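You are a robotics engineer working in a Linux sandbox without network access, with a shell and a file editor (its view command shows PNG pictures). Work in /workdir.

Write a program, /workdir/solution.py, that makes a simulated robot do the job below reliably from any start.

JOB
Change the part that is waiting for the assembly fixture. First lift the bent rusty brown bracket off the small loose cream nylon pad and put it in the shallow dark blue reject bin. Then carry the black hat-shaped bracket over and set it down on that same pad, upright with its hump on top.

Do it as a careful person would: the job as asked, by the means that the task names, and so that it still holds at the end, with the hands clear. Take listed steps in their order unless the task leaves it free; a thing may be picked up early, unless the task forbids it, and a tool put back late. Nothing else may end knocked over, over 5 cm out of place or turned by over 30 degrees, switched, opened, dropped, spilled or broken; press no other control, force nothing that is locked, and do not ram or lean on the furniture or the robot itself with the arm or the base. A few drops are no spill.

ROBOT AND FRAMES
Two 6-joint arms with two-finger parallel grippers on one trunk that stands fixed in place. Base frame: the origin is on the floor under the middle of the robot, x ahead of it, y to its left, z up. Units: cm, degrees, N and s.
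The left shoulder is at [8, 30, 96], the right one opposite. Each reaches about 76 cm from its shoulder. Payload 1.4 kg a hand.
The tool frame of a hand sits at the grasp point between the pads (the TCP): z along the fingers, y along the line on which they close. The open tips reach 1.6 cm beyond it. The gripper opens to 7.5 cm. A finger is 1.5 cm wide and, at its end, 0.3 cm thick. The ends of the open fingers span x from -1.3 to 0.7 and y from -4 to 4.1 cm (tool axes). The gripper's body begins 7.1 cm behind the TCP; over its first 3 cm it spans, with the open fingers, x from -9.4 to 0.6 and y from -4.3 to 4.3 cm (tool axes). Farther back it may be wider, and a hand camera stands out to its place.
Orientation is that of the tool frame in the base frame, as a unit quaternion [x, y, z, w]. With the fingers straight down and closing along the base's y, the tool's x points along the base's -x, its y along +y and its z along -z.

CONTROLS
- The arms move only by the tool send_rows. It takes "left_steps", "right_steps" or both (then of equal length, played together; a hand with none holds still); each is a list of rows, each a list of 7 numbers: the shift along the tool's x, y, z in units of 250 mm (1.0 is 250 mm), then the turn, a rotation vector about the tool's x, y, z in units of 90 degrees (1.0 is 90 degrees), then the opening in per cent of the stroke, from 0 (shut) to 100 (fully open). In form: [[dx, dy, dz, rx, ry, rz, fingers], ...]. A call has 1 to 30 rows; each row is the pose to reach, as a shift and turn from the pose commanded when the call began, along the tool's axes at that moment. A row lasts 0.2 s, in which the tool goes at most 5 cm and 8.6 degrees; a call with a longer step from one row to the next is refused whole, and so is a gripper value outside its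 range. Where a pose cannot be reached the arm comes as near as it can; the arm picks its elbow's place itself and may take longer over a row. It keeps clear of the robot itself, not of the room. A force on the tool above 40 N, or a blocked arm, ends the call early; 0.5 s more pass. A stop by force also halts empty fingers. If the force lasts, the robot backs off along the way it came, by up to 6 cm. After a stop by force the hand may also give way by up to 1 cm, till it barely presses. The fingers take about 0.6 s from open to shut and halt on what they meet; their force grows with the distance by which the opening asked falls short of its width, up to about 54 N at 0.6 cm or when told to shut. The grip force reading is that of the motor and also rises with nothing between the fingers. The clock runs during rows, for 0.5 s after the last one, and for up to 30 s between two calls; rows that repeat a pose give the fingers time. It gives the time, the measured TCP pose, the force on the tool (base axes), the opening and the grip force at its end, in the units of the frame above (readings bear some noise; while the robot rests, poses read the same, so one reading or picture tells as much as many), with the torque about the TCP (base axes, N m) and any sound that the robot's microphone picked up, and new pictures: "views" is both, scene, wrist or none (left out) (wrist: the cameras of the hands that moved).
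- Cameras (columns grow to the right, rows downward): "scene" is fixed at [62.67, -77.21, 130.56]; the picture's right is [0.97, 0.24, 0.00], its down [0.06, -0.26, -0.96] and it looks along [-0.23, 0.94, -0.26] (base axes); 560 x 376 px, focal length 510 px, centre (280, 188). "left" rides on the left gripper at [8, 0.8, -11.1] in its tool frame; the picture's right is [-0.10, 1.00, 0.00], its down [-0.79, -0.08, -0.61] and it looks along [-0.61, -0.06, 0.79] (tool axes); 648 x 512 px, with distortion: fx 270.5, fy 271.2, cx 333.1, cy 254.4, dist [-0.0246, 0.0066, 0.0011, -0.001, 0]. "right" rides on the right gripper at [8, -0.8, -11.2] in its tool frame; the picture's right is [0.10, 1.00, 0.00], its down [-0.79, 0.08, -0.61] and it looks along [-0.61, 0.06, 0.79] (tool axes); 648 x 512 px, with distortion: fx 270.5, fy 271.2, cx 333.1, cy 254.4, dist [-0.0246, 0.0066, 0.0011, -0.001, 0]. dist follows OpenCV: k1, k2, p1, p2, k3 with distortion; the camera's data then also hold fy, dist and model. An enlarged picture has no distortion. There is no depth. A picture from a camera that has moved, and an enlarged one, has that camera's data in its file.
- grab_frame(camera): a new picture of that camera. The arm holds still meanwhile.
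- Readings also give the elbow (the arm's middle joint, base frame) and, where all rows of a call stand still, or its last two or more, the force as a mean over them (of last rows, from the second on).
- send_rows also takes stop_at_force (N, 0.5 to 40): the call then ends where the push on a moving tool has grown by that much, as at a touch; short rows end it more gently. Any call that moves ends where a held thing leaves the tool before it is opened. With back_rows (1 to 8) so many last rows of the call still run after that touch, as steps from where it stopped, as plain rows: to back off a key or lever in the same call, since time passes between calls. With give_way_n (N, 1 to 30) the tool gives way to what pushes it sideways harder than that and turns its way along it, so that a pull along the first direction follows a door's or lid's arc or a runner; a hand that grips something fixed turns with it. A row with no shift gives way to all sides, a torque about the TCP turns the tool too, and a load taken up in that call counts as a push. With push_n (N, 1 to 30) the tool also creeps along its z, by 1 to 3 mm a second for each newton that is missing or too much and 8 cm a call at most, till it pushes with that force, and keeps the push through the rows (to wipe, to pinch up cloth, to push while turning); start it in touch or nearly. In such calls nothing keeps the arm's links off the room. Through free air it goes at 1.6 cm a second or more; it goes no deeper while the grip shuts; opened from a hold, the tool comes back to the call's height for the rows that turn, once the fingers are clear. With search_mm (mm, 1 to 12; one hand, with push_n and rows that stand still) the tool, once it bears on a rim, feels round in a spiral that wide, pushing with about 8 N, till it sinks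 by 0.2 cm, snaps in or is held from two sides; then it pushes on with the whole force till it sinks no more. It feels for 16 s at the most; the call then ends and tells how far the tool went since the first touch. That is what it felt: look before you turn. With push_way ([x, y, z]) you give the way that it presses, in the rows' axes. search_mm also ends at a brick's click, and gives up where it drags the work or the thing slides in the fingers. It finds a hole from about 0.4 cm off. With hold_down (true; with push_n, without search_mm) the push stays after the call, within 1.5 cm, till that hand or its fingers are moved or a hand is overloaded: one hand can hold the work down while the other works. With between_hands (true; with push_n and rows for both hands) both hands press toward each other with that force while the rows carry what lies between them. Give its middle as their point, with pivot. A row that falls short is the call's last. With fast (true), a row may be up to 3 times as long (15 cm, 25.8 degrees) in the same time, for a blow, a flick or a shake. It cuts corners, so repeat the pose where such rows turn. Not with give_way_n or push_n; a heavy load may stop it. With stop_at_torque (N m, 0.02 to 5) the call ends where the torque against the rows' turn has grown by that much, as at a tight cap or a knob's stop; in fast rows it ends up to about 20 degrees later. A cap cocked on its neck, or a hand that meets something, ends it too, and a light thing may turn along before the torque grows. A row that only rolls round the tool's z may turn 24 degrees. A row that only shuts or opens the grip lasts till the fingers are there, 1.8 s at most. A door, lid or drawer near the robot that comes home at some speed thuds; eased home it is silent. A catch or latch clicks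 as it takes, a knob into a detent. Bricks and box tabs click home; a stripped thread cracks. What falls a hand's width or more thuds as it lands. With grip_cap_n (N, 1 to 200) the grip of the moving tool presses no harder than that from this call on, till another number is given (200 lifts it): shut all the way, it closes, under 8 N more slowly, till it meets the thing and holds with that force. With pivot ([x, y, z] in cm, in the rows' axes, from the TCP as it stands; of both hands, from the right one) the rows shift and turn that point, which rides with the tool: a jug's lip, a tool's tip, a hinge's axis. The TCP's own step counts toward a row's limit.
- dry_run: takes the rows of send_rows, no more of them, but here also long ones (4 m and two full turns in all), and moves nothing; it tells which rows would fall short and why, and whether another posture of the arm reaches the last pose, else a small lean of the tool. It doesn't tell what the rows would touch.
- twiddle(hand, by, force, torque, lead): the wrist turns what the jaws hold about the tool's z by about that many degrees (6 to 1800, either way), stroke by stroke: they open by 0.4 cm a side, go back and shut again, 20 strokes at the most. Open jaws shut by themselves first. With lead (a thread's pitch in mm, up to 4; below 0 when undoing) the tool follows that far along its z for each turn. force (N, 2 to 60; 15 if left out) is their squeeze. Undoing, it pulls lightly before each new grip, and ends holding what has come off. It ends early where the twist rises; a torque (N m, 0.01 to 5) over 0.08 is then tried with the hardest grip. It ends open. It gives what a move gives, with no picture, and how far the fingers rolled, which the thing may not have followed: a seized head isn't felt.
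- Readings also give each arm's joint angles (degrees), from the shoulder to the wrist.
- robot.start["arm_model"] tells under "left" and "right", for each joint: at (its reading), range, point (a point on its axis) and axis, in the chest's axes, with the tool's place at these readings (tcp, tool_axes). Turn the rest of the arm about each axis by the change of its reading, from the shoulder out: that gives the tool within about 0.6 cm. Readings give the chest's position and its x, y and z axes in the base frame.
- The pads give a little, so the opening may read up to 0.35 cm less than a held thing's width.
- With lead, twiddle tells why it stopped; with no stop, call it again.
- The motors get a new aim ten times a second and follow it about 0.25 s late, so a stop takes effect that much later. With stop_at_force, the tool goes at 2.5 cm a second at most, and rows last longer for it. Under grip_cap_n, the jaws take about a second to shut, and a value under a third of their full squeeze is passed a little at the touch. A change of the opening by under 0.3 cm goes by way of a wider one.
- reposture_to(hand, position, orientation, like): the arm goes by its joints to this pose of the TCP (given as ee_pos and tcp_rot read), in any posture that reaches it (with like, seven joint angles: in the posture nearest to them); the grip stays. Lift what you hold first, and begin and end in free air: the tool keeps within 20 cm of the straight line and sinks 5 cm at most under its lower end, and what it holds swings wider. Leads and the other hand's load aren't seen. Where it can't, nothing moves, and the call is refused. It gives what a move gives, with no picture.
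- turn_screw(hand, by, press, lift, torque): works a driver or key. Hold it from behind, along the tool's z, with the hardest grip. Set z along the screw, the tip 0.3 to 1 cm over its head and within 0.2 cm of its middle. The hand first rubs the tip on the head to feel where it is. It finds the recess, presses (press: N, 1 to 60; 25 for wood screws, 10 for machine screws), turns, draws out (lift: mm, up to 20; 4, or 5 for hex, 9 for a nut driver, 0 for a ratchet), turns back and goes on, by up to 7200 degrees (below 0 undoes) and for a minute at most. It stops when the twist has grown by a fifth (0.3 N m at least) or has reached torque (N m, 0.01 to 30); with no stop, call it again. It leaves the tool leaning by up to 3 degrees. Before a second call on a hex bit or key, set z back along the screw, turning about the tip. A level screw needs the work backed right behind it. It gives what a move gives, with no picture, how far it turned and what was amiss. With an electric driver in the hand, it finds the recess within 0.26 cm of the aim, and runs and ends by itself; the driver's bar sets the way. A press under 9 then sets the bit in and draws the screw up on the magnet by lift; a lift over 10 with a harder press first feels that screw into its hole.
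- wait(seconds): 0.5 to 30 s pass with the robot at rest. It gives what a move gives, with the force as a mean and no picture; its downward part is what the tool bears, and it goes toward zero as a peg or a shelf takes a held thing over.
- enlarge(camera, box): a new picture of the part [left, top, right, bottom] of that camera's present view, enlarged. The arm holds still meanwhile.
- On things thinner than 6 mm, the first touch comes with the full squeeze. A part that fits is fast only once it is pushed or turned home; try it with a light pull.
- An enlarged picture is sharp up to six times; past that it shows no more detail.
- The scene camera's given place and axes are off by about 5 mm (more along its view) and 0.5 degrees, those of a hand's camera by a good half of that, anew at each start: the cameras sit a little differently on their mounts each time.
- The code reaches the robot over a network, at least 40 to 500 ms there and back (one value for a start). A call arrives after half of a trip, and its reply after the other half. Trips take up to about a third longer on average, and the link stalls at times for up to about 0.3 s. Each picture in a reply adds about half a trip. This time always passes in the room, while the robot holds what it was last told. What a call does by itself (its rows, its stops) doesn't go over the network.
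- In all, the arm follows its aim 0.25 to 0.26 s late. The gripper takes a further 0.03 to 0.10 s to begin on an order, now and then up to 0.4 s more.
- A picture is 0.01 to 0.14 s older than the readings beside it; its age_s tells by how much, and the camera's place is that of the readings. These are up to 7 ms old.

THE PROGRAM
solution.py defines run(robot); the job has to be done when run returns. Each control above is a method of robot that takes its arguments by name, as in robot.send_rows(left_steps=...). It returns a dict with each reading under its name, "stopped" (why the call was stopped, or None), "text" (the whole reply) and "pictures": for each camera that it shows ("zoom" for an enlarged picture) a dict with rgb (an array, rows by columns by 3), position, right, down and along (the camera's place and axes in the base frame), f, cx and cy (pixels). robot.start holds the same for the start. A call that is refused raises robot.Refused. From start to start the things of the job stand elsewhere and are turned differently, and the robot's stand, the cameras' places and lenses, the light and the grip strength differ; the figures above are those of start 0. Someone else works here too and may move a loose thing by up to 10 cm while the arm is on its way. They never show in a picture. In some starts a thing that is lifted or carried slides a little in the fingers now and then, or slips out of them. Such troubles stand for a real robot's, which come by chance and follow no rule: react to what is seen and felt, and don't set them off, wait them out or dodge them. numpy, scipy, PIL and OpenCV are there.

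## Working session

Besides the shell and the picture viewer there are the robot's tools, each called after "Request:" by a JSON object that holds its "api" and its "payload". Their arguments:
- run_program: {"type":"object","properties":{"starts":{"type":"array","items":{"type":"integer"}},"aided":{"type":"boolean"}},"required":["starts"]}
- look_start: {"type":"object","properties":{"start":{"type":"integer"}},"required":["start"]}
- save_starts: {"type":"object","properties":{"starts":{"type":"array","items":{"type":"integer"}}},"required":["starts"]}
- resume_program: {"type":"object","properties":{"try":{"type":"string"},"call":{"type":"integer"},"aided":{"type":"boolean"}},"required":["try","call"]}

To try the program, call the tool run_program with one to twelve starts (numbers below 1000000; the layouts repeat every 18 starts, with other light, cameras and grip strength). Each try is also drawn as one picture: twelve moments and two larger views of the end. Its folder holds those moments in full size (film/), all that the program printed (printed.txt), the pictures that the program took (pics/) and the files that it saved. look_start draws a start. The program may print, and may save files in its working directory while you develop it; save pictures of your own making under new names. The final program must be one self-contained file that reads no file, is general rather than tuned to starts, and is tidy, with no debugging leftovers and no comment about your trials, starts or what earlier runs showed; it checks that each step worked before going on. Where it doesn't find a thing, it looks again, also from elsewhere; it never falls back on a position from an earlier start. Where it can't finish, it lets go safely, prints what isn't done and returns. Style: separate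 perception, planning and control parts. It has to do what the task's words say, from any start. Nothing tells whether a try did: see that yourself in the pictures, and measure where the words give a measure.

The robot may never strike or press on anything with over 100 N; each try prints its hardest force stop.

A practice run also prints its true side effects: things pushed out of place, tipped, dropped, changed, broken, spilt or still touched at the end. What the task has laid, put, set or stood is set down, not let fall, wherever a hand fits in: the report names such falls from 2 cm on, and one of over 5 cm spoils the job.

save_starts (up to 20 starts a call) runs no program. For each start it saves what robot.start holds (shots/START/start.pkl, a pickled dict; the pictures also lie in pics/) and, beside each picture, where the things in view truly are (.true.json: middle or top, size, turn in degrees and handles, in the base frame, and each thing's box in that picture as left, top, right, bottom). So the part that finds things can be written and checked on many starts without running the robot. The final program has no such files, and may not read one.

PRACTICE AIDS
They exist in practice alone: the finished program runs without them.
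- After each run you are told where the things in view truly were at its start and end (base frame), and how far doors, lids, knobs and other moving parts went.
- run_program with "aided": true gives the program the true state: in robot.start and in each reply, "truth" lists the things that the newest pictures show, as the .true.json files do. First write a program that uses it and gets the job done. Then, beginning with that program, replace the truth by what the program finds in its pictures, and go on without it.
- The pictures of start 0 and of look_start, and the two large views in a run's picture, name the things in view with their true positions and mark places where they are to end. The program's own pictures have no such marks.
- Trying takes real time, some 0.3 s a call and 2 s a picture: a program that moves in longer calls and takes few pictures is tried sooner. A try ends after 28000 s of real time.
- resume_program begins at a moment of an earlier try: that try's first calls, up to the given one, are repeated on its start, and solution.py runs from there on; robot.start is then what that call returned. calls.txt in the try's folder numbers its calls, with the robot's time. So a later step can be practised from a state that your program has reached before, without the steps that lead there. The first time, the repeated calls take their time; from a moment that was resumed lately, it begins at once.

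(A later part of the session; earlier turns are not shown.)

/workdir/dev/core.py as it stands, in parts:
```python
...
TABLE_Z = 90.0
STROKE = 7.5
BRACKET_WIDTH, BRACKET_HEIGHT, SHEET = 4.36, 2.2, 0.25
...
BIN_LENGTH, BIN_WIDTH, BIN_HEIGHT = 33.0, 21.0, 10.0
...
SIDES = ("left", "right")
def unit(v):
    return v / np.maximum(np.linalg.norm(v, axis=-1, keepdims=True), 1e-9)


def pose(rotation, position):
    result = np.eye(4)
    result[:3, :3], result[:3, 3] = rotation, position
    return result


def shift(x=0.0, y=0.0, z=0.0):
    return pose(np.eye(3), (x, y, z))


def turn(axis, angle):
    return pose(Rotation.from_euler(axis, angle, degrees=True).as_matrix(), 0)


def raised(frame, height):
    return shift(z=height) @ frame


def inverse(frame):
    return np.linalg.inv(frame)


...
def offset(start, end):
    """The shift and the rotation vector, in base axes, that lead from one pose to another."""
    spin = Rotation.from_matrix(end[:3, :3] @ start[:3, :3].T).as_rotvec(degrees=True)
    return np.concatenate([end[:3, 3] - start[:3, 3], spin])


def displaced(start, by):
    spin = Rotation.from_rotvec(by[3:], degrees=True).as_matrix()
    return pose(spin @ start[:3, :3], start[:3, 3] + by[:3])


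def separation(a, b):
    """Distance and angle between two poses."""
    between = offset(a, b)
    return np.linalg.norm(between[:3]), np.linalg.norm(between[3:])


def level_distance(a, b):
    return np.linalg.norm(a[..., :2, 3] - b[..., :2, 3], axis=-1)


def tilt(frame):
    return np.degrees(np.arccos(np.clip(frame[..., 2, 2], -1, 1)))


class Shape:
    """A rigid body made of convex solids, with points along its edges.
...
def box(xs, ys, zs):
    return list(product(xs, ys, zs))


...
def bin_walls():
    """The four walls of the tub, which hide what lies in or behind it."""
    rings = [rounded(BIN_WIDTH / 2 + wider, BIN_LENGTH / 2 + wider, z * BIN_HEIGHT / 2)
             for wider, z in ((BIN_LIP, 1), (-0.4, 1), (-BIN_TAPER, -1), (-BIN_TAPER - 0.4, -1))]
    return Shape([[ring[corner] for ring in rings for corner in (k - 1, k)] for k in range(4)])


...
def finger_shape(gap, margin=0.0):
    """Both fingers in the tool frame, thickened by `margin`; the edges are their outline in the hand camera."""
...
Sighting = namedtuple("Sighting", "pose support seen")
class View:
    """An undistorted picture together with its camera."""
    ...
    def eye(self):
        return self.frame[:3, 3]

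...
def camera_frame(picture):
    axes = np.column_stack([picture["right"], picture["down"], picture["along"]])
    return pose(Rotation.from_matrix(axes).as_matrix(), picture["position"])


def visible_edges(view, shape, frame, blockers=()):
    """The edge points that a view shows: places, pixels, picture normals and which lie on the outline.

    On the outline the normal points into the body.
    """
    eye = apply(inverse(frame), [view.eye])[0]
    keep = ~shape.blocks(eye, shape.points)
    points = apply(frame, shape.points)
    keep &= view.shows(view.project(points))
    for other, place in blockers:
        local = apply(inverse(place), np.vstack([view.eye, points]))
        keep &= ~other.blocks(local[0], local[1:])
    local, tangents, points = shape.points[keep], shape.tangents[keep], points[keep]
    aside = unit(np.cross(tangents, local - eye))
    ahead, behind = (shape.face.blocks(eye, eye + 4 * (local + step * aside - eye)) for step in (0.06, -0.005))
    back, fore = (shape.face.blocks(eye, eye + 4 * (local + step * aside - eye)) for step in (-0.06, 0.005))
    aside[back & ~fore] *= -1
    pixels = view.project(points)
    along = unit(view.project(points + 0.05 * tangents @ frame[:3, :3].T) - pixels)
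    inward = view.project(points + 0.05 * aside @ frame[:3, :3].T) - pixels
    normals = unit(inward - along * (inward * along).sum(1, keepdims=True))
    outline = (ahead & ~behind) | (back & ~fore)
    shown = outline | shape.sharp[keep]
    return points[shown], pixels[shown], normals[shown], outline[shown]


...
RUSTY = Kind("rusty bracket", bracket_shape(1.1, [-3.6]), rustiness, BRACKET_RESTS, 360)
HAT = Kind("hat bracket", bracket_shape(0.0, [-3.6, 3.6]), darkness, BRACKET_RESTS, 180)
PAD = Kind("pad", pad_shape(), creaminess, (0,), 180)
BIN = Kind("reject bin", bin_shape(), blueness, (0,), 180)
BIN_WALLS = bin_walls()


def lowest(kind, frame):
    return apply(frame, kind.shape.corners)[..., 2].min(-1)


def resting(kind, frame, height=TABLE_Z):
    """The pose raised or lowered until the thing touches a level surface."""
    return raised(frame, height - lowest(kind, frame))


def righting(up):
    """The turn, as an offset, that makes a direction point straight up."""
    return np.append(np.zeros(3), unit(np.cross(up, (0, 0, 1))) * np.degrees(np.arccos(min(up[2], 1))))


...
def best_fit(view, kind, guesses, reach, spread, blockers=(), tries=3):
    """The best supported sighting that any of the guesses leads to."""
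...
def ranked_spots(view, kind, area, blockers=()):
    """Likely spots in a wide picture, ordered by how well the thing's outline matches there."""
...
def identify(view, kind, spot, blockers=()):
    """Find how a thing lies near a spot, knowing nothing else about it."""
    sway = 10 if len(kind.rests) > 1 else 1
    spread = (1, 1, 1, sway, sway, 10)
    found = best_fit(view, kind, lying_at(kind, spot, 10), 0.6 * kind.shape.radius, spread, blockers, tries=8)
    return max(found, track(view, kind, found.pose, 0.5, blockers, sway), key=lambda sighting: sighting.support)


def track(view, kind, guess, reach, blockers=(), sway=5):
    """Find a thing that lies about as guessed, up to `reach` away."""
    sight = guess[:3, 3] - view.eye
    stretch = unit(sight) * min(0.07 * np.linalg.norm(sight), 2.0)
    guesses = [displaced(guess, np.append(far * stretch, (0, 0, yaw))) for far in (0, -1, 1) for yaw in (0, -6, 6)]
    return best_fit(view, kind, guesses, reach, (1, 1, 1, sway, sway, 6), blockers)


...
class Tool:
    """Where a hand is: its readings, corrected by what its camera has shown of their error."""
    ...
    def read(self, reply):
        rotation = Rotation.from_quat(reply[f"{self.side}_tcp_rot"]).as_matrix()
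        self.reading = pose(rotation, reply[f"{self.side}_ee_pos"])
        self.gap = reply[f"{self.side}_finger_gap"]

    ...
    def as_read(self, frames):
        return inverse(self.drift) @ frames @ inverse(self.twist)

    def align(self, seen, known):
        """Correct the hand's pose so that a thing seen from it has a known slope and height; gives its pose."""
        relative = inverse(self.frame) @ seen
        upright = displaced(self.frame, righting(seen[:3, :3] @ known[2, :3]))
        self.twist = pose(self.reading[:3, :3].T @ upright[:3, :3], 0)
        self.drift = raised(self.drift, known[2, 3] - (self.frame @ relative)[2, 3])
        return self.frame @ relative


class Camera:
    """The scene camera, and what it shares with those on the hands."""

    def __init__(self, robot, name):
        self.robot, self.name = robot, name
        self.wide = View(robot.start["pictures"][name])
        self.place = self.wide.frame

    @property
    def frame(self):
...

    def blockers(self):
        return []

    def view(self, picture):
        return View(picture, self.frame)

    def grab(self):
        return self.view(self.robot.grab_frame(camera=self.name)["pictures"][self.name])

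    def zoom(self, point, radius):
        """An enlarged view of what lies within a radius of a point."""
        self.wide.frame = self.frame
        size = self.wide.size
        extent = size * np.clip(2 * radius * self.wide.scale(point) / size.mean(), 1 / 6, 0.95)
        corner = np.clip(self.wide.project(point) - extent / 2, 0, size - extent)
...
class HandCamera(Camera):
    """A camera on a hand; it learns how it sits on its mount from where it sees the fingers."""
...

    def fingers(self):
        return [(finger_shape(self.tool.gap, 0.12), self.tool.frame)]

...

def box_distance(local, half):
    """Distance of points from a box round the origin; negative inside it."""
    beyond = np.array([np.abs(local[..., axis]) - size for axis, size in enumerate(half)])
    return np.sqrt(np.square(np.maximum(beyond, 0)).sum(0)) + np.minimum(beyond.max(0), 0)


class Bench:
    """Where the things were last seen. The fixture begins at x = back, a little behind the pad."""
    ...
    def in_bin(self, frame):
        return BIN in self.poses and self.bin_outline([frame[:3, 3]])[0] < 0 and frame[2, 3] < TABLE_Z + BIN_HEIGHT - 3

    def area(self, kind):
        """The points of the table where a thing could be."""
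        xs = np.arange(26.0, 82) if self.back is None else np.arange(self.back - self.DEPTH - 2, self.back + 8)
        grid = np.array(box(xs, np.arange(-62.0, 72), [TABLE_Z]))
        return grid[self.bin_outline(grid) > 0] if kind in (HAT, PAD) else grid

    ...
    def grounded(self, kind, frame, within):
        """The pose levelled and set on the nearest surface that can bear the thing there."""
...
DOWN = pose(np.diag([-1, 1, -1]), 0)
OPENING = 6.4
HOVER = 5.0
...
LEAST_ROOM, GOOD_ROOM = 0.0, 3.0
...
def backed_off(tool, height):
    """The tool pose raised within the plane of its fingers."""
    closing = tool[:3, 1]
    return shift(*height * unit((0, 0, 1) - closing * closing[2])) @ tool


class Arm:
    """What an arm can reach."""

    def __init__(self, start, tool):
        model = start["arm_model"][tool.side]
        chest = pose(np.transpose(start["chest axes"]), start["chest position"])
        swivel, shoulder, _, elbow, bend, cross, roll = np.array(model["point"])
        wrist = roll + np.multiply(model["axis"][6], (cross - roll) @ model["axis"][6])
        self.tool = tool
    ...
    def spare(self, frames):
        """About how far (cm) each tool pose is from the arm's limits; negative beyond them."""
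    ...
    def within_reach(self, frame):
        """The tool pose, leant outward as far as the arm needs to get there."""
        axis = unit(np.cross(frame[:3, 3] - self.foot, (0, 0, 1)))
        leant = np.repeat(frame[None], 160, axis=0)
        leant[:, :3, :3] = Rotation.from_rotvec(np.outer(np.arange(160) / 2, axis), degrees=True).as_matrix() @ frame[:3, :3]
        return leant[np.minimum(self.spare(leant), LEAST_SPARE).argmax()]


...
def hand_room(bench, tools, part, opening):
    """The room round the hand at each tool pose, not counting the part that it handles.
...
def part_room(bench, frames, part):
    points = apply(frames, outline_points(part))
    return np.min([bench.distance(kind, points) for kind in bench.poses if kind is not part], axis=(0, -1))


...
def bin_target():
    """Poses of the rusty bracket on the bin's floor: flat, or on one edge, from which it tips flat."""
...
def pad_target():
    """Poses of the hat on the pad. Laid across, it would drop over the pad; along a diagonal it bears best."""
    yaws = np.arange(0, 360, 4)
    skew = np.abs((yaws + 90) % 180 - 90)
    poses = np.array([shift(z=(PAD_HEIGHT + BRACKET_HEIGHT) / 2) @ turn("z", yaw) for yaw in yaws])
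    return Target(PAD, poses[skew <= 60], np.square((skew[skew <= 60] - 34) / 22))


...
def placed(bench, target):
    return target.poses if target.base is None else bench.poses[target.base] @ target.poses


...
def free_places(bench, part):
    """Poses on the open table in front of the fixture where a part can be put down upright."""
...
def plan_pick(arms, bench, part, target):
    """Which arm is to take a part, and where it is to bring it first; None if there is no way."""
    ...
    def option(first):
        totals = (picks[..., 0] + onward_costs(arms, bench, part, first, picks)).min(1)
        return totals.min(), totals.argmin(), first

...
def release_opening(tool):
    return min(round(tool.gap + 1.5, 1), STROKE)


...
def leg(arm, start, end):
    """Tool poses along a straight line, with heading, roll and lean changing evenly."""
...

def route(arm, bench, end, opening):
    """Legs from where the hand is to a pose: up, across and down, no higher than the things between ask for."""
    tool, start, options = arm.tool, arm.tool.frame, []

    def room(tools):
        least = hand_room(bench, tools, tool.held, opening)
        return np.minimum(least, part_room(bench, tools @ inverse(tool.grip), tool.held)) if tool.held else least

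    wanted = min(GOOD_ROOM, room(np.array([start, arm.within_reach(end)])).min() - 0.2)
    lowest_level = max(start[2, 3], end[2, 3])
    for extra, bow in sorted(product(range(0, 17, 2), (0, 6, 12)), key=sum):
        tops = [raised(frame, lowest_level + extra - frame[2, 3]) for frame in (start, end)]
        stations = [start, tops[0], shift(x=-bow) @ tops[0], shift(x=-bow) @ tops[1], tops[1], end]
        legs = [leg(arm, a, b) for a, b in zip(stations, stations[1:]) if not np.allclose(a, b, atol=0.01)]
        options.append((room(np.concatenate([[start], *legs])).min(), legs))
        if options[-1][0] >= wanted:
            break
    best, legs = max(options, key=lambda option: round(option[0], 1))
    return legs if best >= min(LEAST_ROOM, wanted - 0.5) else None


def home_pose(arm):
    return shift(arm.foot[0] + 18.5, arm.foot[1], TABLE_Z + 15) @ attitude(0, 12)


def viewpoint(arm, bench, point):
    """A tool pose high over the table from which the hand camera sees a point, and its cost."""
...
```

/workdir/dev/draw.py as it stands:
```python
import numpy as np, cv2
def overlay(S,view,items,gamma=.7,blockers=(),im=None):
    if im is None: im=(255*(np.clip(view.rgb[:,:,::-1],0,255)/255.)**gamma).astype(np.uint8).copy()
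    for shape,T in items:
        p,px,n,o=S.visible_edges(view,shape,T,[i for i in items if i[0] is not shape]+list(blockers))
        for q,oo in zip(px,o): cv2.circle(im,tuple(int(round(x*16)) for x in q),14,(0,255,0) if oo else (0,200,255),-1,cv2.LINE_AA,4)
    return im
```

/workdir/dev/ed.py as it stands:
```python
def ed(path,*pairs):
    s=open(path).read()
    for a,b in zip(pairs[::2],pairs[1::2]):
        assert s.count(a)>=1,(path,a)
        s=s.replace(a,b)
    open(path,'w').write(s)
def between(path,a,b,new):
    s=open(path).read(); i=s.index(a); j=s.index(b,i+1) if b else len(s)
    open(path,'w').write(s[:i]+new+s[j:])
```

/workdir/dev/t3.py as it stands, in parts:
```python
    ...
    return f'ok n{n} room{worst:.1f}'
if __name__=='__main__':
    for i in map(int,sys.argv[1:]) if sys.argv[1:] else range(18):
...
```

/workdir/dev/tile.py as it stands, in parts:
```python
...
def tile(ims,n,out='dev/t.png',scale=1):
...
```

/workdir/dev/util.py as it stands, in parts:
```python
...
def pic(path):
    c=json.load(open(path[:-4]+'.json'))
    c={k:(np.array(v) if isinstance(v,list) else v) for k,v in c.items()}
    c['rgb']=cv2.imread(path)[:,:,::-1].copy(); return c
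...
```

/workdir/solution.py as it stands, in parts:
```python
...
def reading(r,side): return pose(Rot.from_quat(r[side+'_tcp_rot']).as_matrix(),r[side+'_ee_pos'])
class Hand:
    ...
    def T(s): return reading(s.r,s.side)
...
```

View /workdir/dev/t.png

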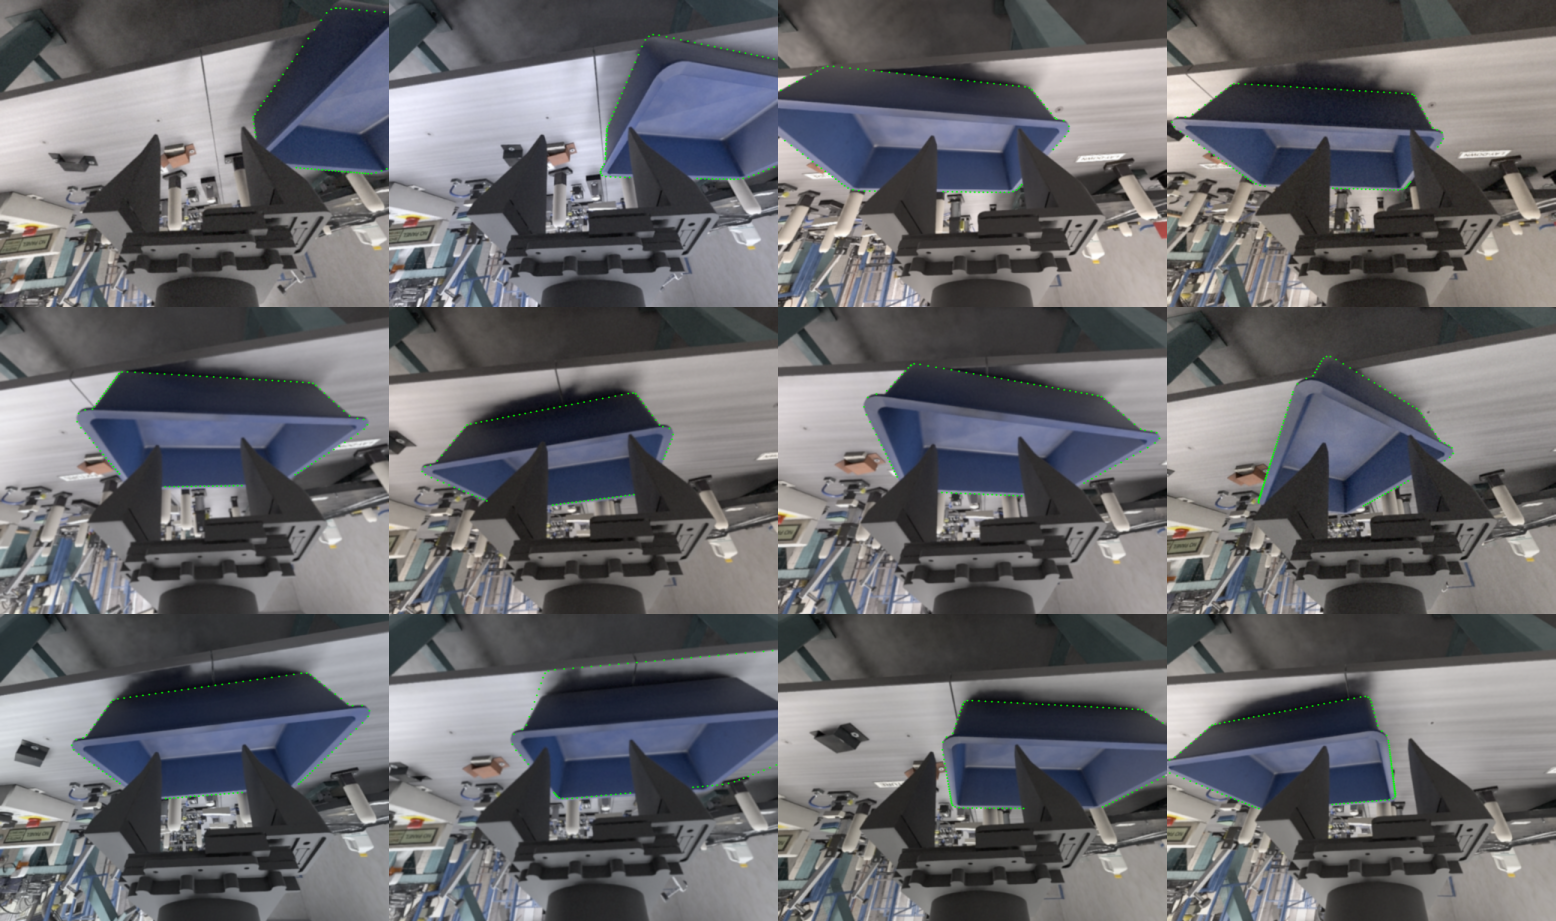

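```bash
cd /workdir && python3 - <<'EOF'
import sys; sys.path.insert(0,'dev')
from ed import *
between('dev/p4_state.py','    def align(','class Camera','''    def align(self, seen, known):
        """Correct the hand's pose by a thing seen from it; gives the thing's pose, or None if they don't agree.

        A difference too large for an error of the readings means that the thing has slid. Then only its slope
        and its height tell about the hand.
        """
        relative = inverse(self.frame) @ seen
        upright = displaced(self.frame, righting(seen[:3, :3] @ known[2, :3]))
        slid = raised(upright, known[2, 3] - (upright @ relative)[2, 3])
        for frame, most in ((known @ inverse(relative), (2.5, 10)), (slid, (3.2, 14))):
            if np.less(separation(self.reading, frame), most).all():
                self.twist = pose(self.reading[:3, :3].T @ frame[:3, :3], 0)
                self.drift = shift(*(frame - self.reading)[:3, 3])
                return frame @ relative
        return None


''')
between('dev/p4_state.py','    def fingers(self)','def box_distance','''    def blockers(self):
        return [(finger_shape(self.tool.gap, 0.12), self.tool.frame), (PALM, self.tool.frame)]

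    def view(self, picture):
        self.tool.reading = camera_frame(picture) @ inverse(self.mount)
        fingers_free = not self.tool.held and self.tool.gap > 6 and self.tool.frame[2, 3] > TABLE_Z + 3.8
        if fingers_free and "dist" not in picture:
            found = finger_offset(View(picture, self.mount), self.tool.gap)
            if found is not None:
                self.offsets.append(found[:3, 3])
        return super().view(picture)


''')
ed('dev/p3_search.py','BIN_WALLS = bin_walls()\n','BIN_WALLS = bin_walls()\nPALM = Shape([box((-12, 1.2), (-7, 7), (-5, -20))])\n')
between('dev/p5_plan.py','def route(','def home_pose','''def route(arm, bench, end, opening):
    """Legs from where the hand is to a pose: up, across and down, no higher than the things between ask for."""
    tool, start, options = arm.tool, arm.tool.frame, []
    for extra, bow in sorted(product(range(0, 17, 2), (0, 6, 12)), key=sum):
        tops = [raised(frame, max(start[2, 3], end[2, 3]) + extra - frame[2, 3]) for frame in (start, end)]
        stations = [tops[0], *(shift(x=-bow) @ top for top in tops if bow), tops[1]]
        across = [leg(arm, a, b) for a, b in zip(stations, stations[1:])]
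        tools = np.concatenate([[arm.within_reach(tops[0])], *across])
        room = hand_room(bench, tools, tool.held, opening).min()
        if tool.held:
            room = min(room, part_room(bench, tools @ inverse(tool.grip), tool.held).min())
        options.append((room - (extra + bow) / 50, [leg(arm, start, tops[0]), *across, leg(arm, tops[1], end)]))
        if room >= GOOD_ROOM:
            return options[-1][1]
    room, legs = max(options, key=lambda option: option[0])
    return legs if room > 1 else None


''')
EOF
cat >> dev/p4_state.py <<'EOF'


CLEAR, PLAUSIBLE = 0.68, 0.5


def shown(found, support=PLAUSIBLE, seen=0.35):
    return found.support > support and found.seen > seen


def search(camera, bench, kind, blockers=()):
    """Look for a thing in all that a camera sees of the table."""
    view, best = camera.grab(), Sighting(None, 0.0, 0.0)
    blockers = [*blockers, *camera.blockers(), *bench.blockers(kind, PAD)]
    for spot in ranked_spots(view, kind, bench.area(kind), blockers)[:4]:
        found = identify(camera.zoom(spot, 1.8 * kind.shape.radius), kind, spot, blockers)
        if shown(found, best.support, 0.55) and abs(lowest(kind, found.pose) - TABLE_Z) < 3.5:
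            best = found
        if shown(best, CLEAR):
            break
    return best


def pad_under(rusty):
    """Where the pad is while the rusty bracket sits astride it."""
    yaw = np.degrees(np.arctan2(rusty[1, 0], rusty[0, 0]))
    return resting(PAD, shift(*rusty[:3, 3]) @ turn("z", yaw) @ shift(x=0.2) @ turn("z", 90))


def regauge(view, camera):
    """Measure how the held thing sits in the fingers now; False if the view doesn't show it."""
    tool = camera.tool
    found = track(view, tool.held, tool.load, 1.0, camera.blockers())
    if not shown(found, CLEAR):
        swung = [tool.frame @ turn("y", angle) @ inverse(tool.grip) for angle in range(-40, 41, 8)]
        wider = best_fit(view, tool.held, swung, 2.0, (1, 1, 1, 8, 8, 8), camera.blockers())
        found = max(found, wider, key=lambda sighting: sighting.support)
    if shown(found):
        tool.grip = inverse(found.pose) @ tool.frame
    return shown(found)
EOF
cat > dev/p6_control.py <<'EOF'


# ======================================================================================
# Control
# ======================================================================================

TRAVEL_PACE, CAREFUL_PACE = (2.8, 6.0), (0.6, 3.0)
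GUARD_FORCE, TOUCH_FORCE, GRIP_FORCE = 22, 12, 35


class Setback(Exception):
    """A step went wrong; the job may go on after another look."""


class GiveUp(Exception):
    """The job cannot be finished."""


def paced(frames, pace):
    """A path cut into rows that start and end softly; pace is the most cm and degrees in a row."""
    steps = [offset(a, b) for a, b in zip(frames, frames[1:])]
    effort = np.cumsum([0] + [np.max(np.linalg.norm(step.reshape(2, 3), axis=1) / pace) + 1e-6 for step in steps])
    eased = (1 - np.cos(np.linspace(0, np.pi, int(np.pi / 2 * effort[-1]) + 3)[1:])) / 2
    marks = np.minimum(np.interp(eased * effort[-1], effort, range(len(frames))), len(steps) - 1e-6)
    return [displaced(frames[int(mark)], steps[int(mark)] * (mark % 1)) for mark in marks]


class Hand:
    """One arm with its gripper and camera."""

    def __init__(self, robot, side, bench):
        self.robot, self.bench = robot, bench
        self.tool = Tool(robot.start, side)
        self.camera = HandCamera(robot, self.tool)
        self.arm = Arm(robot.start, self.tool)
        self.opening = STROKE

    def send(self, frames, **options):
        """Play tool poses as rows; gives the reason if the robot stopped early."""
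        tool = self.tool
        steps = inverse(tool.reading) @ tool.as_read(np.array(frames))
        turns = Rotation.from_matrix(steps[:, :3, :3]).as_rotvec(degrees=True)
        rows = np.column_stack([steps[:, :3, 3] / 25, turns / 90, np.full(len(steps), 100 * self.opening / STROKE)])
        try:
            reply = self.robot.send_rows(**{f"{tool.side}_steps": rows.tolist()}, **options)
        except self.robot.Refused as refusal:
            raise Setback(f"a move was refused ({refusal})") from None
        tool.read(reply)
        if tool.held and tool.gap < BRACKET_WIDTH - 1:
            lost, tool.held = tool.held, None
            self.bench.poses[lost] = self.bench.grounded(lost, tool.load, 45)
            raise Setback(f"the {lost.name} has left the fingers")
        return reply["stopped"]

    def follow(self, path, pace, **options):
        rows = paced([self.tool.frame, *path], pace)
        for first in range(0, len(rows), 30):
            stopped = self.send(rows[first:first + 30], **options)
            if stopped:
                return stopped
        return None

    def move(self, path, pace=TRAVEL_PACE):
        """Follow a path through free air."""
        if np.less(separation(self.tool.frame, path[-1]), (0.7, 3)).all():
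            return
        stopped = self.follow(path, pace)
        if stopped or separation(self.tool.frame, path[-1])[0] > 3:
            raise Setback(f"the {self.tool.side} hand did not get through ({stopped or 'it fell short'})")

    def travel(self, end):
        """Go to a pose over and round whatever is in the way."""
        legs = route(self.arm, self.bench, end, round(max(self.opening, self.tool.gap), 1))
        if legs is None:
            raise Setback(f"the {self.tool.side} hand has no clear way")
        for path in legs:
            self.move(path)

    def glide(self, end, force):
        return self.follow(leg(self.arm, self.tool.frame, end), CAREFUL_PACE, stop_at_force=force)

    def settle(self, end, tolerance=0.2):
        """Go slowly and straight to a pose, and make up for what the soft joints leave over."""
        end, stops = self.arm.within_reach(end), 0
        for _ in range(4):
            if np.less(separation(self.tool.frame, end), (tolerance, 2)).all():
                return
            stops += bool(self.glide(end, GUARD_FORCE))
            if stops > 1:
                raise Setback(f"the {self.tool.side} hand has met something")

    def touch_down(self, end, press):
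        """Lower the held thing to a pose and a little beyond; gives the height that it stays above the pose."""
        for _ in range(2):
            self.glide(raised(end, -press), TOUCH_FORCE)
            left = self.tool.frame[2, 3] - end[2, 3]
            if left < 0.3:
                break
        return left

    def lift(self, height):
        self.move(leg(self.arm, self.tool.frame, raised(self.tool.frame, height)), (1.0, 3.0))

    def seize(self, kind):
        """Shut the fingers on a thing, and check by their gap that they have it."""
        opening, self.opening = self.opening, 0.0
        self.send([self.tool.frame] * 6, grip_cap_n=GRIP_FORCE)
        if not BRACKET_WIDTH - 0.6 < self.tool.gap < opening - 0.3:
            self.open(opening)
            raise Setback(f"the fingers did not close on the {kind.name}")
        self.tool.held, self.tool.grip = kind, inverse(self.bench.poses[kind]) @ self.tool.frame

    def open(self, opening):
        self.tool.held, self.opening = None, opening
        for _ in range(3):
            self.send([self.tool.frame] * 3)
            if self.tool.gap > opening - 0.4:
                return
        raise Setback(f"the {self.tool.side} fingers did not open")

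    def stand_by(self):
        """Draw back from the table's edge and rise above it."""
        home = home_pose(self.arm)
        back = shift(x=min(home[0, 3] - self.tool.frame[0, 3], 0)) @ self.tool.frame
        for station in (back, raised(back, home[2, 3] - back[2, 3]), home):
            self.move(leg(self.arm, self.tool.frame, station))

    def go_home(self):
        if separation(self.tool.frame, home_pose(self.arm))[0] > 3:
            self.travel(home_pose(self.arm))
EOF
cat > dev/p7_job.py <<'EOF'


# ======================================================================================
# The job
# ======================================================================================

class Job:
    ATTEMPTS = 10

    def __init__(self, robot):
        self.bench = Bench()
        self.scene = Camera(robot, "scene")
        self.hands = [Hand(robot, side, self.bench) for side in SIDES]
        self.arms = [hand.arm for hand in self.hands]
        self.hand = self.hands[0]

    def use(self, index):
        """Hand the work to one hand; the other keeps out of its way."""
        if self.hand is not self.hands[index]:
            self.hand.go_home()
        self.hand = self.hands[index]
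        return self.hand

    def cameras(self, kind):
        """Bring one camera after another to where it may see a thing."""
        bench = self.bench
        self.hand.go_home()
        yield self.scene
        middle = (bench.back or 56) - 10
        points = [bench.poses[near][:3, 3] for near in (kind, BIN if kind is RUSTY else None) if near in bench.poses]
        for x, y, _ in points + [(middle, y, 0) for y in (-15, -38, 8, 30, -27, -3, 50)]:
            frames, costs = zip(*(viewpoint(arm, bench, np.array([x, y, TABLE_Z + 1.5])) for arm in self.arms))
            if np.isfinite(min(costs)):
                self.use(np.argmin(costs)).travel(frames[np.argmin(costs)])
                yield self.hand.camera

    def spot(self, camera, kind):
        """Search a camera's view for a thing and note where it is; False if it doesn't show clearly."""
        found = search(camera, self.bench, kind)
        if not shown(found, PLAUSIBLE if kind is BIN else 0.62):
            return False
        if camera is self.scene:
            self.bench.poses[kind] = self.bench.grounded(kind, found.pose, 5)
        else:
            pad = self.bench.poses.get(PAD, found.pose)
            propped = kind in (RUSTY, HAT) and level_distance(pad, found.pose) < 7
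            self.bench.poses[kind] = self.bench.grounded(kind, found.pose, 4 if propped else 14)
        return True

    def locate(self, kind):
        if not any(self.spot(camera, kind) for camera in self.cameras(kind)):
            raise GiveUp(f"no camera finds the {kind.name}")

    def survey(self):
        for hand in self.hands:
            hand.stand_by()
        self.locate(BIN)
        self.locate(RUSTY)
        self.bench.poses[PAD] = pad_under(self.bench.poses[RUSTY])
        self.bench.back = self.bench.poses[PAD][0, 3] + 3
        self.locate(HAT)

    def review(self, kind):
        """Check with the scene camera that a thing is where it was; gives whether it has been moved."""
        known, blockers = self.bench.poses[kind], self.bench.blockers(kind, self.hand.tool.held)
        there = track(self.scene.zoom(known[:3, 3], 1.8 * kind.shape.radius), kind, known, 1.5, blockers, 1)
        if not shown(there, CLEAR):
            elsewhere = search(self.scene, self.bench, kind)
            there = elsewhere if shown(elsewhere, there.support + 0.1) else there
        moved = shown(there, 0.45 if kind is BIN else CLEAR) and level_distance(there.pose, known) > 2
        if moved:
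            self.bench.poses[kind] = self.bench.grounded(kind, there.pose, 5)
        return moved

    def glance(self, kind, reach):
        """Look with the hand camera where a thing should be; a held part is measured in the same picture."""
        camera, tool, known = self.hand.camera, self.hand.tool, self.bench.poses[kind]
        view = camera.grab() if kind is BIN else camera.zoom((known[:3, 3] + tool.frame[:3, 3]) / 2, 10)
        blockers = camera.blockers() + self.bench.blockers(kind, tool.held)
        if tool.held:
            regauge(view, camera)
            blockers.append((tool.held.shape, tool.load))
        return track(view, kind, known, reach, blockers)

    def sight(self, kind, reach):
        """Bring the hand and a thing near it into agreement; False if its camera doesn't show the thing."""
        found = self.glance(kind, reach)
        frame = self.hand.tool.align(found.pose, self.bench.poses[kind]) if shown(found) else None
        if frame is not None:
            self.bench.poses[kind] = frame
        return frame is not None

    def pick(self, part, target):
        """Take a part up, looking at it anew at each stage of the way down."""
        hand, bench = self.hand, self.bench

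        def look(reach):
            if not self.sight(part, reach):
                raise Setback(f"the {part.name} is not where it was")

        def choose():
            grasp = choose_grasp(hand.arm, bench, part, target)
            if grasp is None:
                raise Setback(f"the {hand.tool.side} hand has no grasp on the {part.name}")
            hand.opening = grasp.opening
            return grasp.frame

        hand.travel(backed_off(bench.poses[part] @ choose(), HOVER))
        look(4.0)
        grip = choose()
        hover = hand.arm.within_reach(backed_off(bench.poses[part] @ grip, HOVER))
        if np.greater(separation(hand.tool.frame, hover), (2.5, 20)).any():
            hand.travel(hover)
            look(2.5)
        hand.settle(backed_off(bench.poses[part] @ grip, 2.4), 0.4)
        look(2.0)
        hand.settle(backed_off(bench.poses[part] @ grip, 2.0))
        for _ in range(3):
            hand.settle(bench.poses[part] @ grip)
            look(1.5)
            along, across, up = np.abs(grasp_error(hand.tool.frame, bench.poses[part] @ grip))
            if along < 0.7 and across < 0.4 and up < 0.3:
                hand.seize(part)
                hand.lift(HOVER)
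                return
            if max(along, across, up) > 1.2:
                break
        raise Setback(f"the fingers did not get round the {part.name}")

    def aim(self, target):
        goal = choose_goal(self.hand.arm, self.bench, target)
        if not np.isfinite(goal.costs):
            raise Setback(f"the {self.hand.tool.held.name} cannot be set down as it is held")
        return goal

    def tool_at(self, goal):
        return placed(self.bench, goal) @ self.hand.tool.grip

    def carry(self, target):
        """Bring the held part over its target, following that if it is moved; gives the goal there."""
        hand, base = self.hand, target.base
        height = BIN_HEIGHT + 3 if base is BIN else HOVER + 2
        for _ in range(4):
            hand.travel(raised(self.tool_at(self.aim(target)), height))
            if base is None:
                regauge(hand.camera.zoom(hand.tool.frame[:3, 3], 9), hand.camera)
            elif not self.sight(base, 3.5):
                if self.review(base):
                    continue
                if base is PAD:
                    raise Setback("the pad is not where it was")
            goal = self.aim(target)
            hover = hand.arm.within_reach(raised(self.tool_at(goal), height))
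            if np.less(separation(hand.tool.frame, hover), (3.5, 25)).all():
                return goal
        raise Setback(f"the {hand.tool.held.name} did not come over its place")

    def place(self, target):
        """Set the held part down at a target, let go and check that it lies there."""
        hand, bench, part = self.hand, self.bench, self.hand.tool.held
        goal = self.carry(target)
        if goal.base is BIN:
            for height in (BIN_HEIGHT + 2, 7):
                hand.settle(raised(self.tool_at(goal), height), 0.5)
                if self.review(BIN):
                    raise Setback("the bin has moved")
        hand.settle(raised(self.tool_at(goal), 1.5), 0.3)
        if goal.base is PAD:
            found = self.glance(PAD, 0.6)
            if found.seen > 0.15 and found.support < 0.3:
                raise Setback("the pad is not under the hat bracket")
            hand.settle(raised(self.tool_at(goal), 1.0))
        else:
            regauge(hand.camera.zoom(hand.tool.frame[:3, 3], 9), hand.camera)
        if hand.touch_down(self.tool_at(goal), 0.25 if goal.base is PAD else 0.6) > 1.0:
            raise Setback(f"the {part.name} did not come down")
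        bench.poses[part] = bench.grounded(part, hand.tool.load, 45)
        hand.open(release_opening(hand.tool))
        hand.lift(HOVER)
        found = self.glance(part, 2.5)
        if not shown(found):
            raise Setback(f"the {part.name} does not show where it was set down")
        bench.poses[part] = bench.grounded(part, found.pose, 6 if goal.base is PAD else 14)

    def recover(self, part):
        """After a setback: get the hand clear and see anew where things are."""
        hand, bench = self.hand, self.bench
        hand.lift(max(TABLE_Z + 14 - hand.tool.frame[2, 3], 0))
        self.review(BIN)
        if hand.tool.held is HAT:
            found = search(hand.camera, bench, PAD, [(HAT.shape, hand.tool.load)])
            if shown(found, CLEAR):
                bench.poses[PAD] = bench.grounded(PAD, found.pose, 45)
            else:
                self.review(PAD)
        elif not hand.tool.held:
            hand.open(OPENING)
            if not self.spot(hand.camera, part):
                self.locate(part)

    def arrived(self, part):
        frame = self.bench.poses[part]
        if part is RUSTY:
            return self.bench.in_bin(frame)
        return tilt(frame) < 1 and lowest(HAT, frame) > TABLE_Z + 1 and level_distance(frame, self.bench.poses[PAD]) < 1.3

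    def bring(self, part, target):
        """Bring a part to its target, by way of the table if it takes another hand or grasp."""
        unsure = False
        for _ in range(self.ATTEMPTS):
            try:
                if unsure:
                    self.recover(part)
                if self.hand.tool.held:
                    first = plan_place(self.hand.arm, self.arms, self.bench, target)
                elif self.arrived(part):
                    return
                else:
                    plan = plan_pick(self.arms, self.bench, part, target)
                    if plan is None:
                        raise GiveUp(f"no hand can take the {part.name} from where it lies to its place")
                    self.use(plan[0])
                    first = plan[1]
                    self.pick(part, first)
                self.place(first)
                unsure = False
            except Setback as setback:
                print(f"Looking again: {setback}.")
                unsure = True
        raise GiveUp(f"too many setbacks with the {part.name}")

    def withdraw(self):
        """Put down what a hand still holds, and get the hands clear."""
        try:
            if self.hand.tool.held:
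                self.place(free_places(self.bench, self.hand.tool.held))
            self.hand.go_home()
        except Setback as setback:
            print(f"The hands may not be clear: {setback}.")


def run(robot):
    job = Job(robot)
    to_do = ["the rusty bracket is not in the reject bin", "the hat bracket is not on the pad"]
    try:
        job.survey()
        job.bring(RUSTY, bin_target())
        to_do.pop(0)
        job.bring(HAT, pad_target())
        print("Done: the rusty bracket is in the reject bin and the hat bracket stands on the pad.")
    except (GiveUp, Setback, robot.Refused) as reason:
        print(f"Not done: {' and '.join(to_do)} ({reason}).")
    job.withdraw()
EOF
cat > dev/hooks.py <<'EOF'


# ---- development hooks ----
import pickle, time, traceback, os
np.set_printoptions(suppress=True, linewidth=200)
_n=[0]; _t=[0]
def _log(*a):
    with open('log.txt','a') as f: print(f'[{_n[0]} {_t[0]:.0f}s]',*a,file=f)
def _hl(T):
    e=Rotation.from_matrix((T@DOWN)[:3,:3]).as_euler('ZXY',degrees=True); return f'{T[:3,3].round(1)} h{e[0]:.0f} r{e[1]:.0f} l{-e[2]:.0f}'
def _ob(T):
    return 'None' if T is None else f'{T[:3,3].round(1)} y{np.degrees(np.arctan2(T[1,0],T[0,0])):.0f} t{tilt(T):.0f}'
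class _Rec:
    def __init__(s,robot): s._r=robot; s.start=robot.start; s.Refused=robot.Refused
    def __getattr__(s,name):
        def call(**kw):
            _n[0]+=1; r=getattr(s._r,name)(**kw); _t[0]=r.get('t',_t[0]); s.last=r
            odd=[k for k in r if k not in s.start and 'mean' not in k]
            if odd: _log('   ODD',{k:r[k] for k in odd})
            return r
        return call
_send=Hand.send
def _s(self,frames,**o):
    try: return _send(self,frames,**o)
    finally:
        r=self.robot.last; e=offset(frames[-1],self.tool.frame)
        _log('    mv',self.tool.side[0],len(frames),_hl(frames[-1]),'err',e[:3].round(1),f'{np.linalg.norm(e[3:]):.0f} gap',self.tool.gap,'F',np.round(r.get(self.tool.side+'_wrist_force',0)),r.get('stopped') or '')
Hand.send=_s
_depth=[0]
def _wrapfit(name):
    fn=globals()[name]
    def w(view,kind,guess,*a,**k):
        _depth[0]+=1
        try: f=fn(view,kind,guess,*a,**k)
        finally: _depth[0]-=1
        if not _depth[0]:
            d=offset(guess,f.pose) if name=='track' else None
            _log('  ',name,kind.name,_ob(f.pose),f's{f.support:.2f} v{f.seen:.2f}','' if d is None else f'd{d[:3].round(1)} {d[3:].round()}')
            with open('fits.pkl','ab') as fh:
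                bl=[x for x in a if isinstance(x,list)]
                pickle.dump(dict(n=_n[0],name=name,kind=kind.name,frame=view.frame,guess=guess,pose=f.pose,support=f.support,seen=f.seen,args=[x for x in a if not isinstance(x,list)],blockers=[(s.solids,p) for s,p in (bl[0] if bl else [])]),fh)
        return f
    globals()[name]=w
_wrapfit('track'); _wrapfit('identify')
_fo=finger_offset
def finger_offset(v,g):
    F=_fo(v,g); _log('   fingers',g,None if F is None else F[:3,3].round(2)); return F
_al=Tool.align
def _a(s,seen,known):
    r=_al(s,seen,known); _log('   align',s.side[0],'FAIL' if r is None else 'same' if np.allclose(r,known,atol=1e-3) else 'SLID','drift',s.drift[:3,3].round(1),'twist',offset(np.eye(4),s.twist)[3:].round()); return r
Tool.align=_a
_cg=choose_grasp
def choose_grasp(arm,b,part,t):
    g=_cg(arm,b,part,t)
    if g: T=b.poses[part]@g.frame; _log('GRASP',part.name,arm.tool.side,_hl(T),f'op{g.opening} c{g.cost:.1f} sp{arm.spare(T):.1f} rm{hand_room(b,T,part,g.opening):.1f}')
    return g
_go=choose_goal
def choose_goal(arm,b,t):
    g=_go(arm,b,t)
    if g.poses is not None: P=placed(b,g); T=P@arm.tool.grip; _log('GOAL',g.base and g.base.name,_hl(T),_ob(P),f'c{g.costs:.1f} sp{arm.spare(T):.1f} rm{hand_room(b,T,arm.tool.held,release_opening(arm.tool)):.1f}')
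    return g
def _si(s,m): Exception.__init__(s,m); _log('SETBACK',m)
Setback.__init__=_si
_run=run
def run(robot):
    try: _run(_Rec(robot)); _log('END')
    except Exception: _log(traceback.format_exc()); raise
EOF
cat > dev/build.sh <<'EOF'
cd /workdir; cat dev/p[1-9]_*.py > dev/core.py
if [ "$1" = final ]; then cp dev/core.py solution.py; else cat dev/core.py dev/hooks.py > solution.py; fi
python3 -m pyflakes dev/core.py 2>/dev/null; python3 -c "import solution"; rm -rf __pycache__
EOF
cat > dev/show.py <<'EOF'
from util import *
import core as S
from core import *
from draw import overlay
K={k.name:k for k in (RUSTY,HAT,PAD,BIN)}
def fits(run):
    out=[]
    with open(run+'/fits.pkl','rb') as f:
        while True:
            try: d=pickle.load(f)
            except EOFError: return out
            d['kind']=K[d['kind']]; d['run']=run; out.append(d)
def load(d):
    p=glob.glob(f"{d['run']}/pics/{d['n']:03d}_*.png")[0]
    return View(pic(p),d['frame']),[(Shape(s),T) for s,T in d['blockers']]
def draw(d,P=None):
    v,bl=load(d); im=overlay(S,v,[(d['kind'].shape,d['pose'] if P is None else P)],blockers=bl)
    cv2.putText(im,f"{d['run'].split('start')[1]}:{d['n']} {d['kind'].name[:5]} {d['support']:.2f}",(5,30),0,1,(0,0,255),2); return im
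if __name__=='__main__':
    ims=[]
    for a in sys.argv[1:]:
        s,ns=a.split(':'); run=sorted(glob.glob(f'runs/*_start{s}'))[-1]
        ims+=[draw(d) for d in fits(run) if not ns or str(d['n']) in ns.split(',')]
    n=2 if len(ims)<3 else 3 if len(ims)<7 else 4 if len(ims)<13 else 5
    tile(ims,n,scale={2:.9,3:.65,4:.55,5:.47}[n])
EOF
sh dev/build.sh
```

```text
(no output)
```

Request:
{"api": "run_program", "payload": {"starts": [6]}}

```text
start 6: the program crashed; ended at 36 s after 23 calls; force stops 0; side effects: none; picture: runs/008_start6/film.png
truly, at the start (base frame, cm): bent rusty bracket middle [53.0, -6.1, 91.9], turned -90.0 degrees; blue reject bin middle [43.3, 26.5, 95.0], turned -13.0 degrees; black hat bracket middle [41.7, -25.2, 91.1], turned -55.0 degrees; spare nylon rest pad middle [53.0, -6.3, 90.7], turned -90.0 degrees
truly, at the end (base frame, cm): bent rusty bracket middle [53.0, -6.1, 91.9], turned -90.0 degrees; blue reject bin middle [43.3, 26.5, 95.0], turned -13.0 degrees; black hat bracket middle [41.7, -25.2, 91.1], turned -55.0 degrees; spare nylon rest pad middle [53.0, -6.3, 90.7], turned -90.0 degrees
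Traceback (most recent call last):
  File "solution.py", line 1465, in run
    try: _run(_Rec(robot)); _log('END')
         ~~~~^^^^^^^^^^^^^
  File "solution.py", line 1393, in run
    job.bring(RUSTY, bin_target())
    ~~~~~~~~~^^^^^^^^^^^^^^^^^^^^^
  File "solution.py", line 1370, in bring
    self.pick(part, first)
    ~~~~~~~~~^^^^^^^^^^^^^
  File "solution.py", line 1267, in pick
    along, across, up = np.abs(grasp_error(hand.tool.frame, bench.poses[part] @ grip))
                               ^^^^^^^^^^^
NameError: name 'grasp_error' is not defined
```

```bash
cd /workdir && cat runs/008_start6/log.txt | head -50; python3 - <<'EOF'
import sys; sys.path.insert(0,'dev')
from ed import *
ed('dev/p5_plan.py','class Arm:','''def grasp_error(tool, wanted):
    """How far a tool pose is from the wanted one: along the finger pads, across them and in height."""
    miss, closing = (tool - wanted)[:3, 3], wanted[:3, 1]
    return miss @ unit(np.cross(closing, (0, 0, 1))), miss @ closing, miss[2]


class Arm:''')
EOF
sh dev/build.sh; wc -l dev/core.py; python3 dev/show.py 6:
```

```text
[1 2s]    ODD {"left joints allow a turn about the tool's z of": [100.0, -100.0]}
[1 2s]     mv l 5 [ 24.5  30.  103.3] h-0 r-0 l4 err [ 0.1 -0.1  0. ] 0 gap 7.51 F [2. 1. 2.] 
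[2 3s]    ODD {"left joints allow a turn about the tool's z of": [100.0, -100.0]}
[2 3s]     mv l 3 [ 24.5  30.  105. ] h-0 r-0 l9 err [-0.1  0.  -0.2] 1 gap 7.51 F [-2. -1. -4.] 
[3 4s]    ODD {"left joints allow a turn about the tool's z of": [130.0, -130.0]}
[3 4s]     mv l 2 [ 24.5  30.  105. ] h-0 r0 l12 err [-0.1  0.   0.3] 0 gap 7.51 F [ 3. -1.  3.] 
[4 6s]    ODD {"right joints allow a turn about the tool's z of": [170.0, -80.0]}
[4 6s]     mv r 3 [ 23.7 -46.3 105. ] h-0 r-5 l5 err [ 0.1  0.  -0.2] 1 gap 7.51 F [-1.  0. -2.] 
[5 9s]    ODD {"right joints allow a turn about the tool's z of": [130.0, -130.0]}
[5 9s]     mv r 11 [ 24.5 -30.  105. ] h-0 r-0 l12 err [ 0.  -0.1  0. ] 1 gap 7.51 F [ 2. -1.  2.] 
[6 9s]    ODD {'taken': ''}
[7 9s]    ODD {'1.05 times; it has an f, cx and cy of its own': ''}
[7 9s]    identify reject bin [43.4 26.9 94.9] y166 t1 s0.81 v1.00 
[8 9s]    ODD {'taken': ''}
[9 9s]    ODD {'4.15 times; it has an f, cx and cy of its own': ''}
[9 9s]    identify rusty bracket [52.8 -5.9 91.5] y-90 t11 s0.65 v0.90 
[10 9s]    ODD {'4.13 times; it has an f, cx and cy of its own': ''}
[10 9s]    identify rusty bracket [52.9 -5.8 91.6] y-90 t11 s0.65 v1.00 
[11 9s]    ODD {'4.31 times; it has an f, cx and cy of its own': ''}
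[11 9s]    identify rusty bracket [36.6 21.3 92.3] y-153 t7 s0.52 v0.54 
[12 9s]    ODD {'4.32 times; it has an f, cx and cy of its own': ''}
[12 9s]    identify rusty bracket [32.7 20.  91.2] y-177 t8 s0.64 v0.32 
[13 9s]    ODD {'taken': ''}
[14 9s]    ODD {'5.01 times; it has an f, cx and cy of its own': ''}
[14 9s]    identify hat bracket [ 41.5 -24.8  90.8] y125 t0 s0.87 v1.00 
[14 9s] GRASP rusty bracket left [52.1 -5.6 93.5] h0 r-11 l36 op6.4 c0.3 sp2.4 rm3.9
[15 24s]    ODD {"left joints allow a turn about the tool's z of": [30.0, -80.0]}
[15 24s]     mv l 26 [ 52.1  -4.6 105.3] h-2 r-16 l43 err [-0.1  0.4  0.6] 0 gap 6.41 F [-5.  5. -4.] 
[16 26s]    ODD {"left joints allow a turn about the tool's z of": [20.0, -80.0]}
[16 26s]     mv l 6 [52.1 -4.6 98.4] h0 r-11 l36 err [ 0.3 -0.2  0.3] 1 gap 6.41 F [-10.  10.  -5.] 
[17 26s]    ODD {'1.56 times; it has an f, cx and cy of its own': ''}
[17 26s]    fingers 6.41 [-0.36 -0.26 -0.14]
[17 26s]    track rusty bracket [53.  -6.  92.1] y-93 t10 s0.88 v1.00 d[ 0.3 -0.2  0.1] [ 2. -0. -3.]
[17 26s]    align l same drift [-0.3  0.3 -0.1] twist [-1. -0. -3.]
[17 26s] GRASP rusty bracket left [52.1 -5.6 93.5] h0 r-11 l40 op6.4 c0.3 sp3.2 rm3.9
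[18 30s]    ODD {"left joints allow a turn about the tool's z of": [150.0, -80.0]}
[18 30s]     mv l 9 [52.1 -5.1 95.8] h0 r-11 l40 err [-0.1  0.1 -1.3] 2 gap 6.41 F [ 6. -6.  2.] 
[19 32s]    ODD {"left joints allow a turn about the tool's z of": [150.0, -80.0]}
[19 32s]     mv l 5 [52.1 -5.1 95.8] h0 r-11 l40 err [-0.  -0.1 -0.2] 0 gap 6.41 F [ 6. -4. -1.] 
[20 32s]    ODD {'1.54 times; it has an f, cx and cy of its own': ''}
[20 32s]    fingers 6.41 [-0.37 -0.26 -0.13]
[20 32s]    track rusty bracket [52.8 -5.9 92.1] y-90 t12 s0.90 v0.97 d[ 0.  -0.1  0.1] [-0. -0. -0.]
[20 32s]    align l same drift [-0.4  0.3 -0.3] twist [-1. -0. -3.]
[21 34s]    ODD {"left joints allow a turn about the tool's z of": [150.0, -80.0]}
[21 34s]     mv l 7 [52.1 -5.6 93.5] h0 r-11 l40 err [-0.1  0.1  0.3] 1 gap 6.41 F [ 2. -1.  0.] 
[22 36s]    ODD {"left joints allow a turn about the tool's z of": [150.0, -80.0]}
[22 36s]     mv l 2 [52.1 -5.6 93.5] h0 r-11 l40 err [-0.  -0.   0.2] 0 gap 6.41 F [ 5. -4.  1.] 
[23 36s]    ODD {'1.52 times; it has an f, cx and cy of its own': ''}
[23 36s]    track rusty bracket [52.8 -5.9 91.9] y-89 t11 s0.93 v0.94 d[ 0.1  0.  -0. ] [0. 0. 1.]
[23 36s]    align l same drift [-0.4  0.3 -0.2] twist [-1. -0. -3.]
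1405 dev/core.pyTraceback (most recent call last):
  File "/workdir/dev/show.py", line 23, in <module>
    ims+=[draw(d) for d in fits(run) if not ns or str(d['n']) in ns.split(',')]
          ~~~~^^^
  File "/workdir/dev/show.py", line 17, in draw
    v,bl=load(d); im=overlay(S,v,[(d['kind'].shape,d['pose'] if P is None else P)],blockers=bl)
         ~~~~^^^
  File "/workdir/dev/show.py", line 14, in load
    p=glob.glob(f"{d['run']}/pics/{d['n']:03d}_*.png")[0]
      ~~~~~~~~~~~~~~~~~~~~~~~~~~~~~~~~~~~~~~~~~~~~~~~~^^^
IndexError: list index out of range
```

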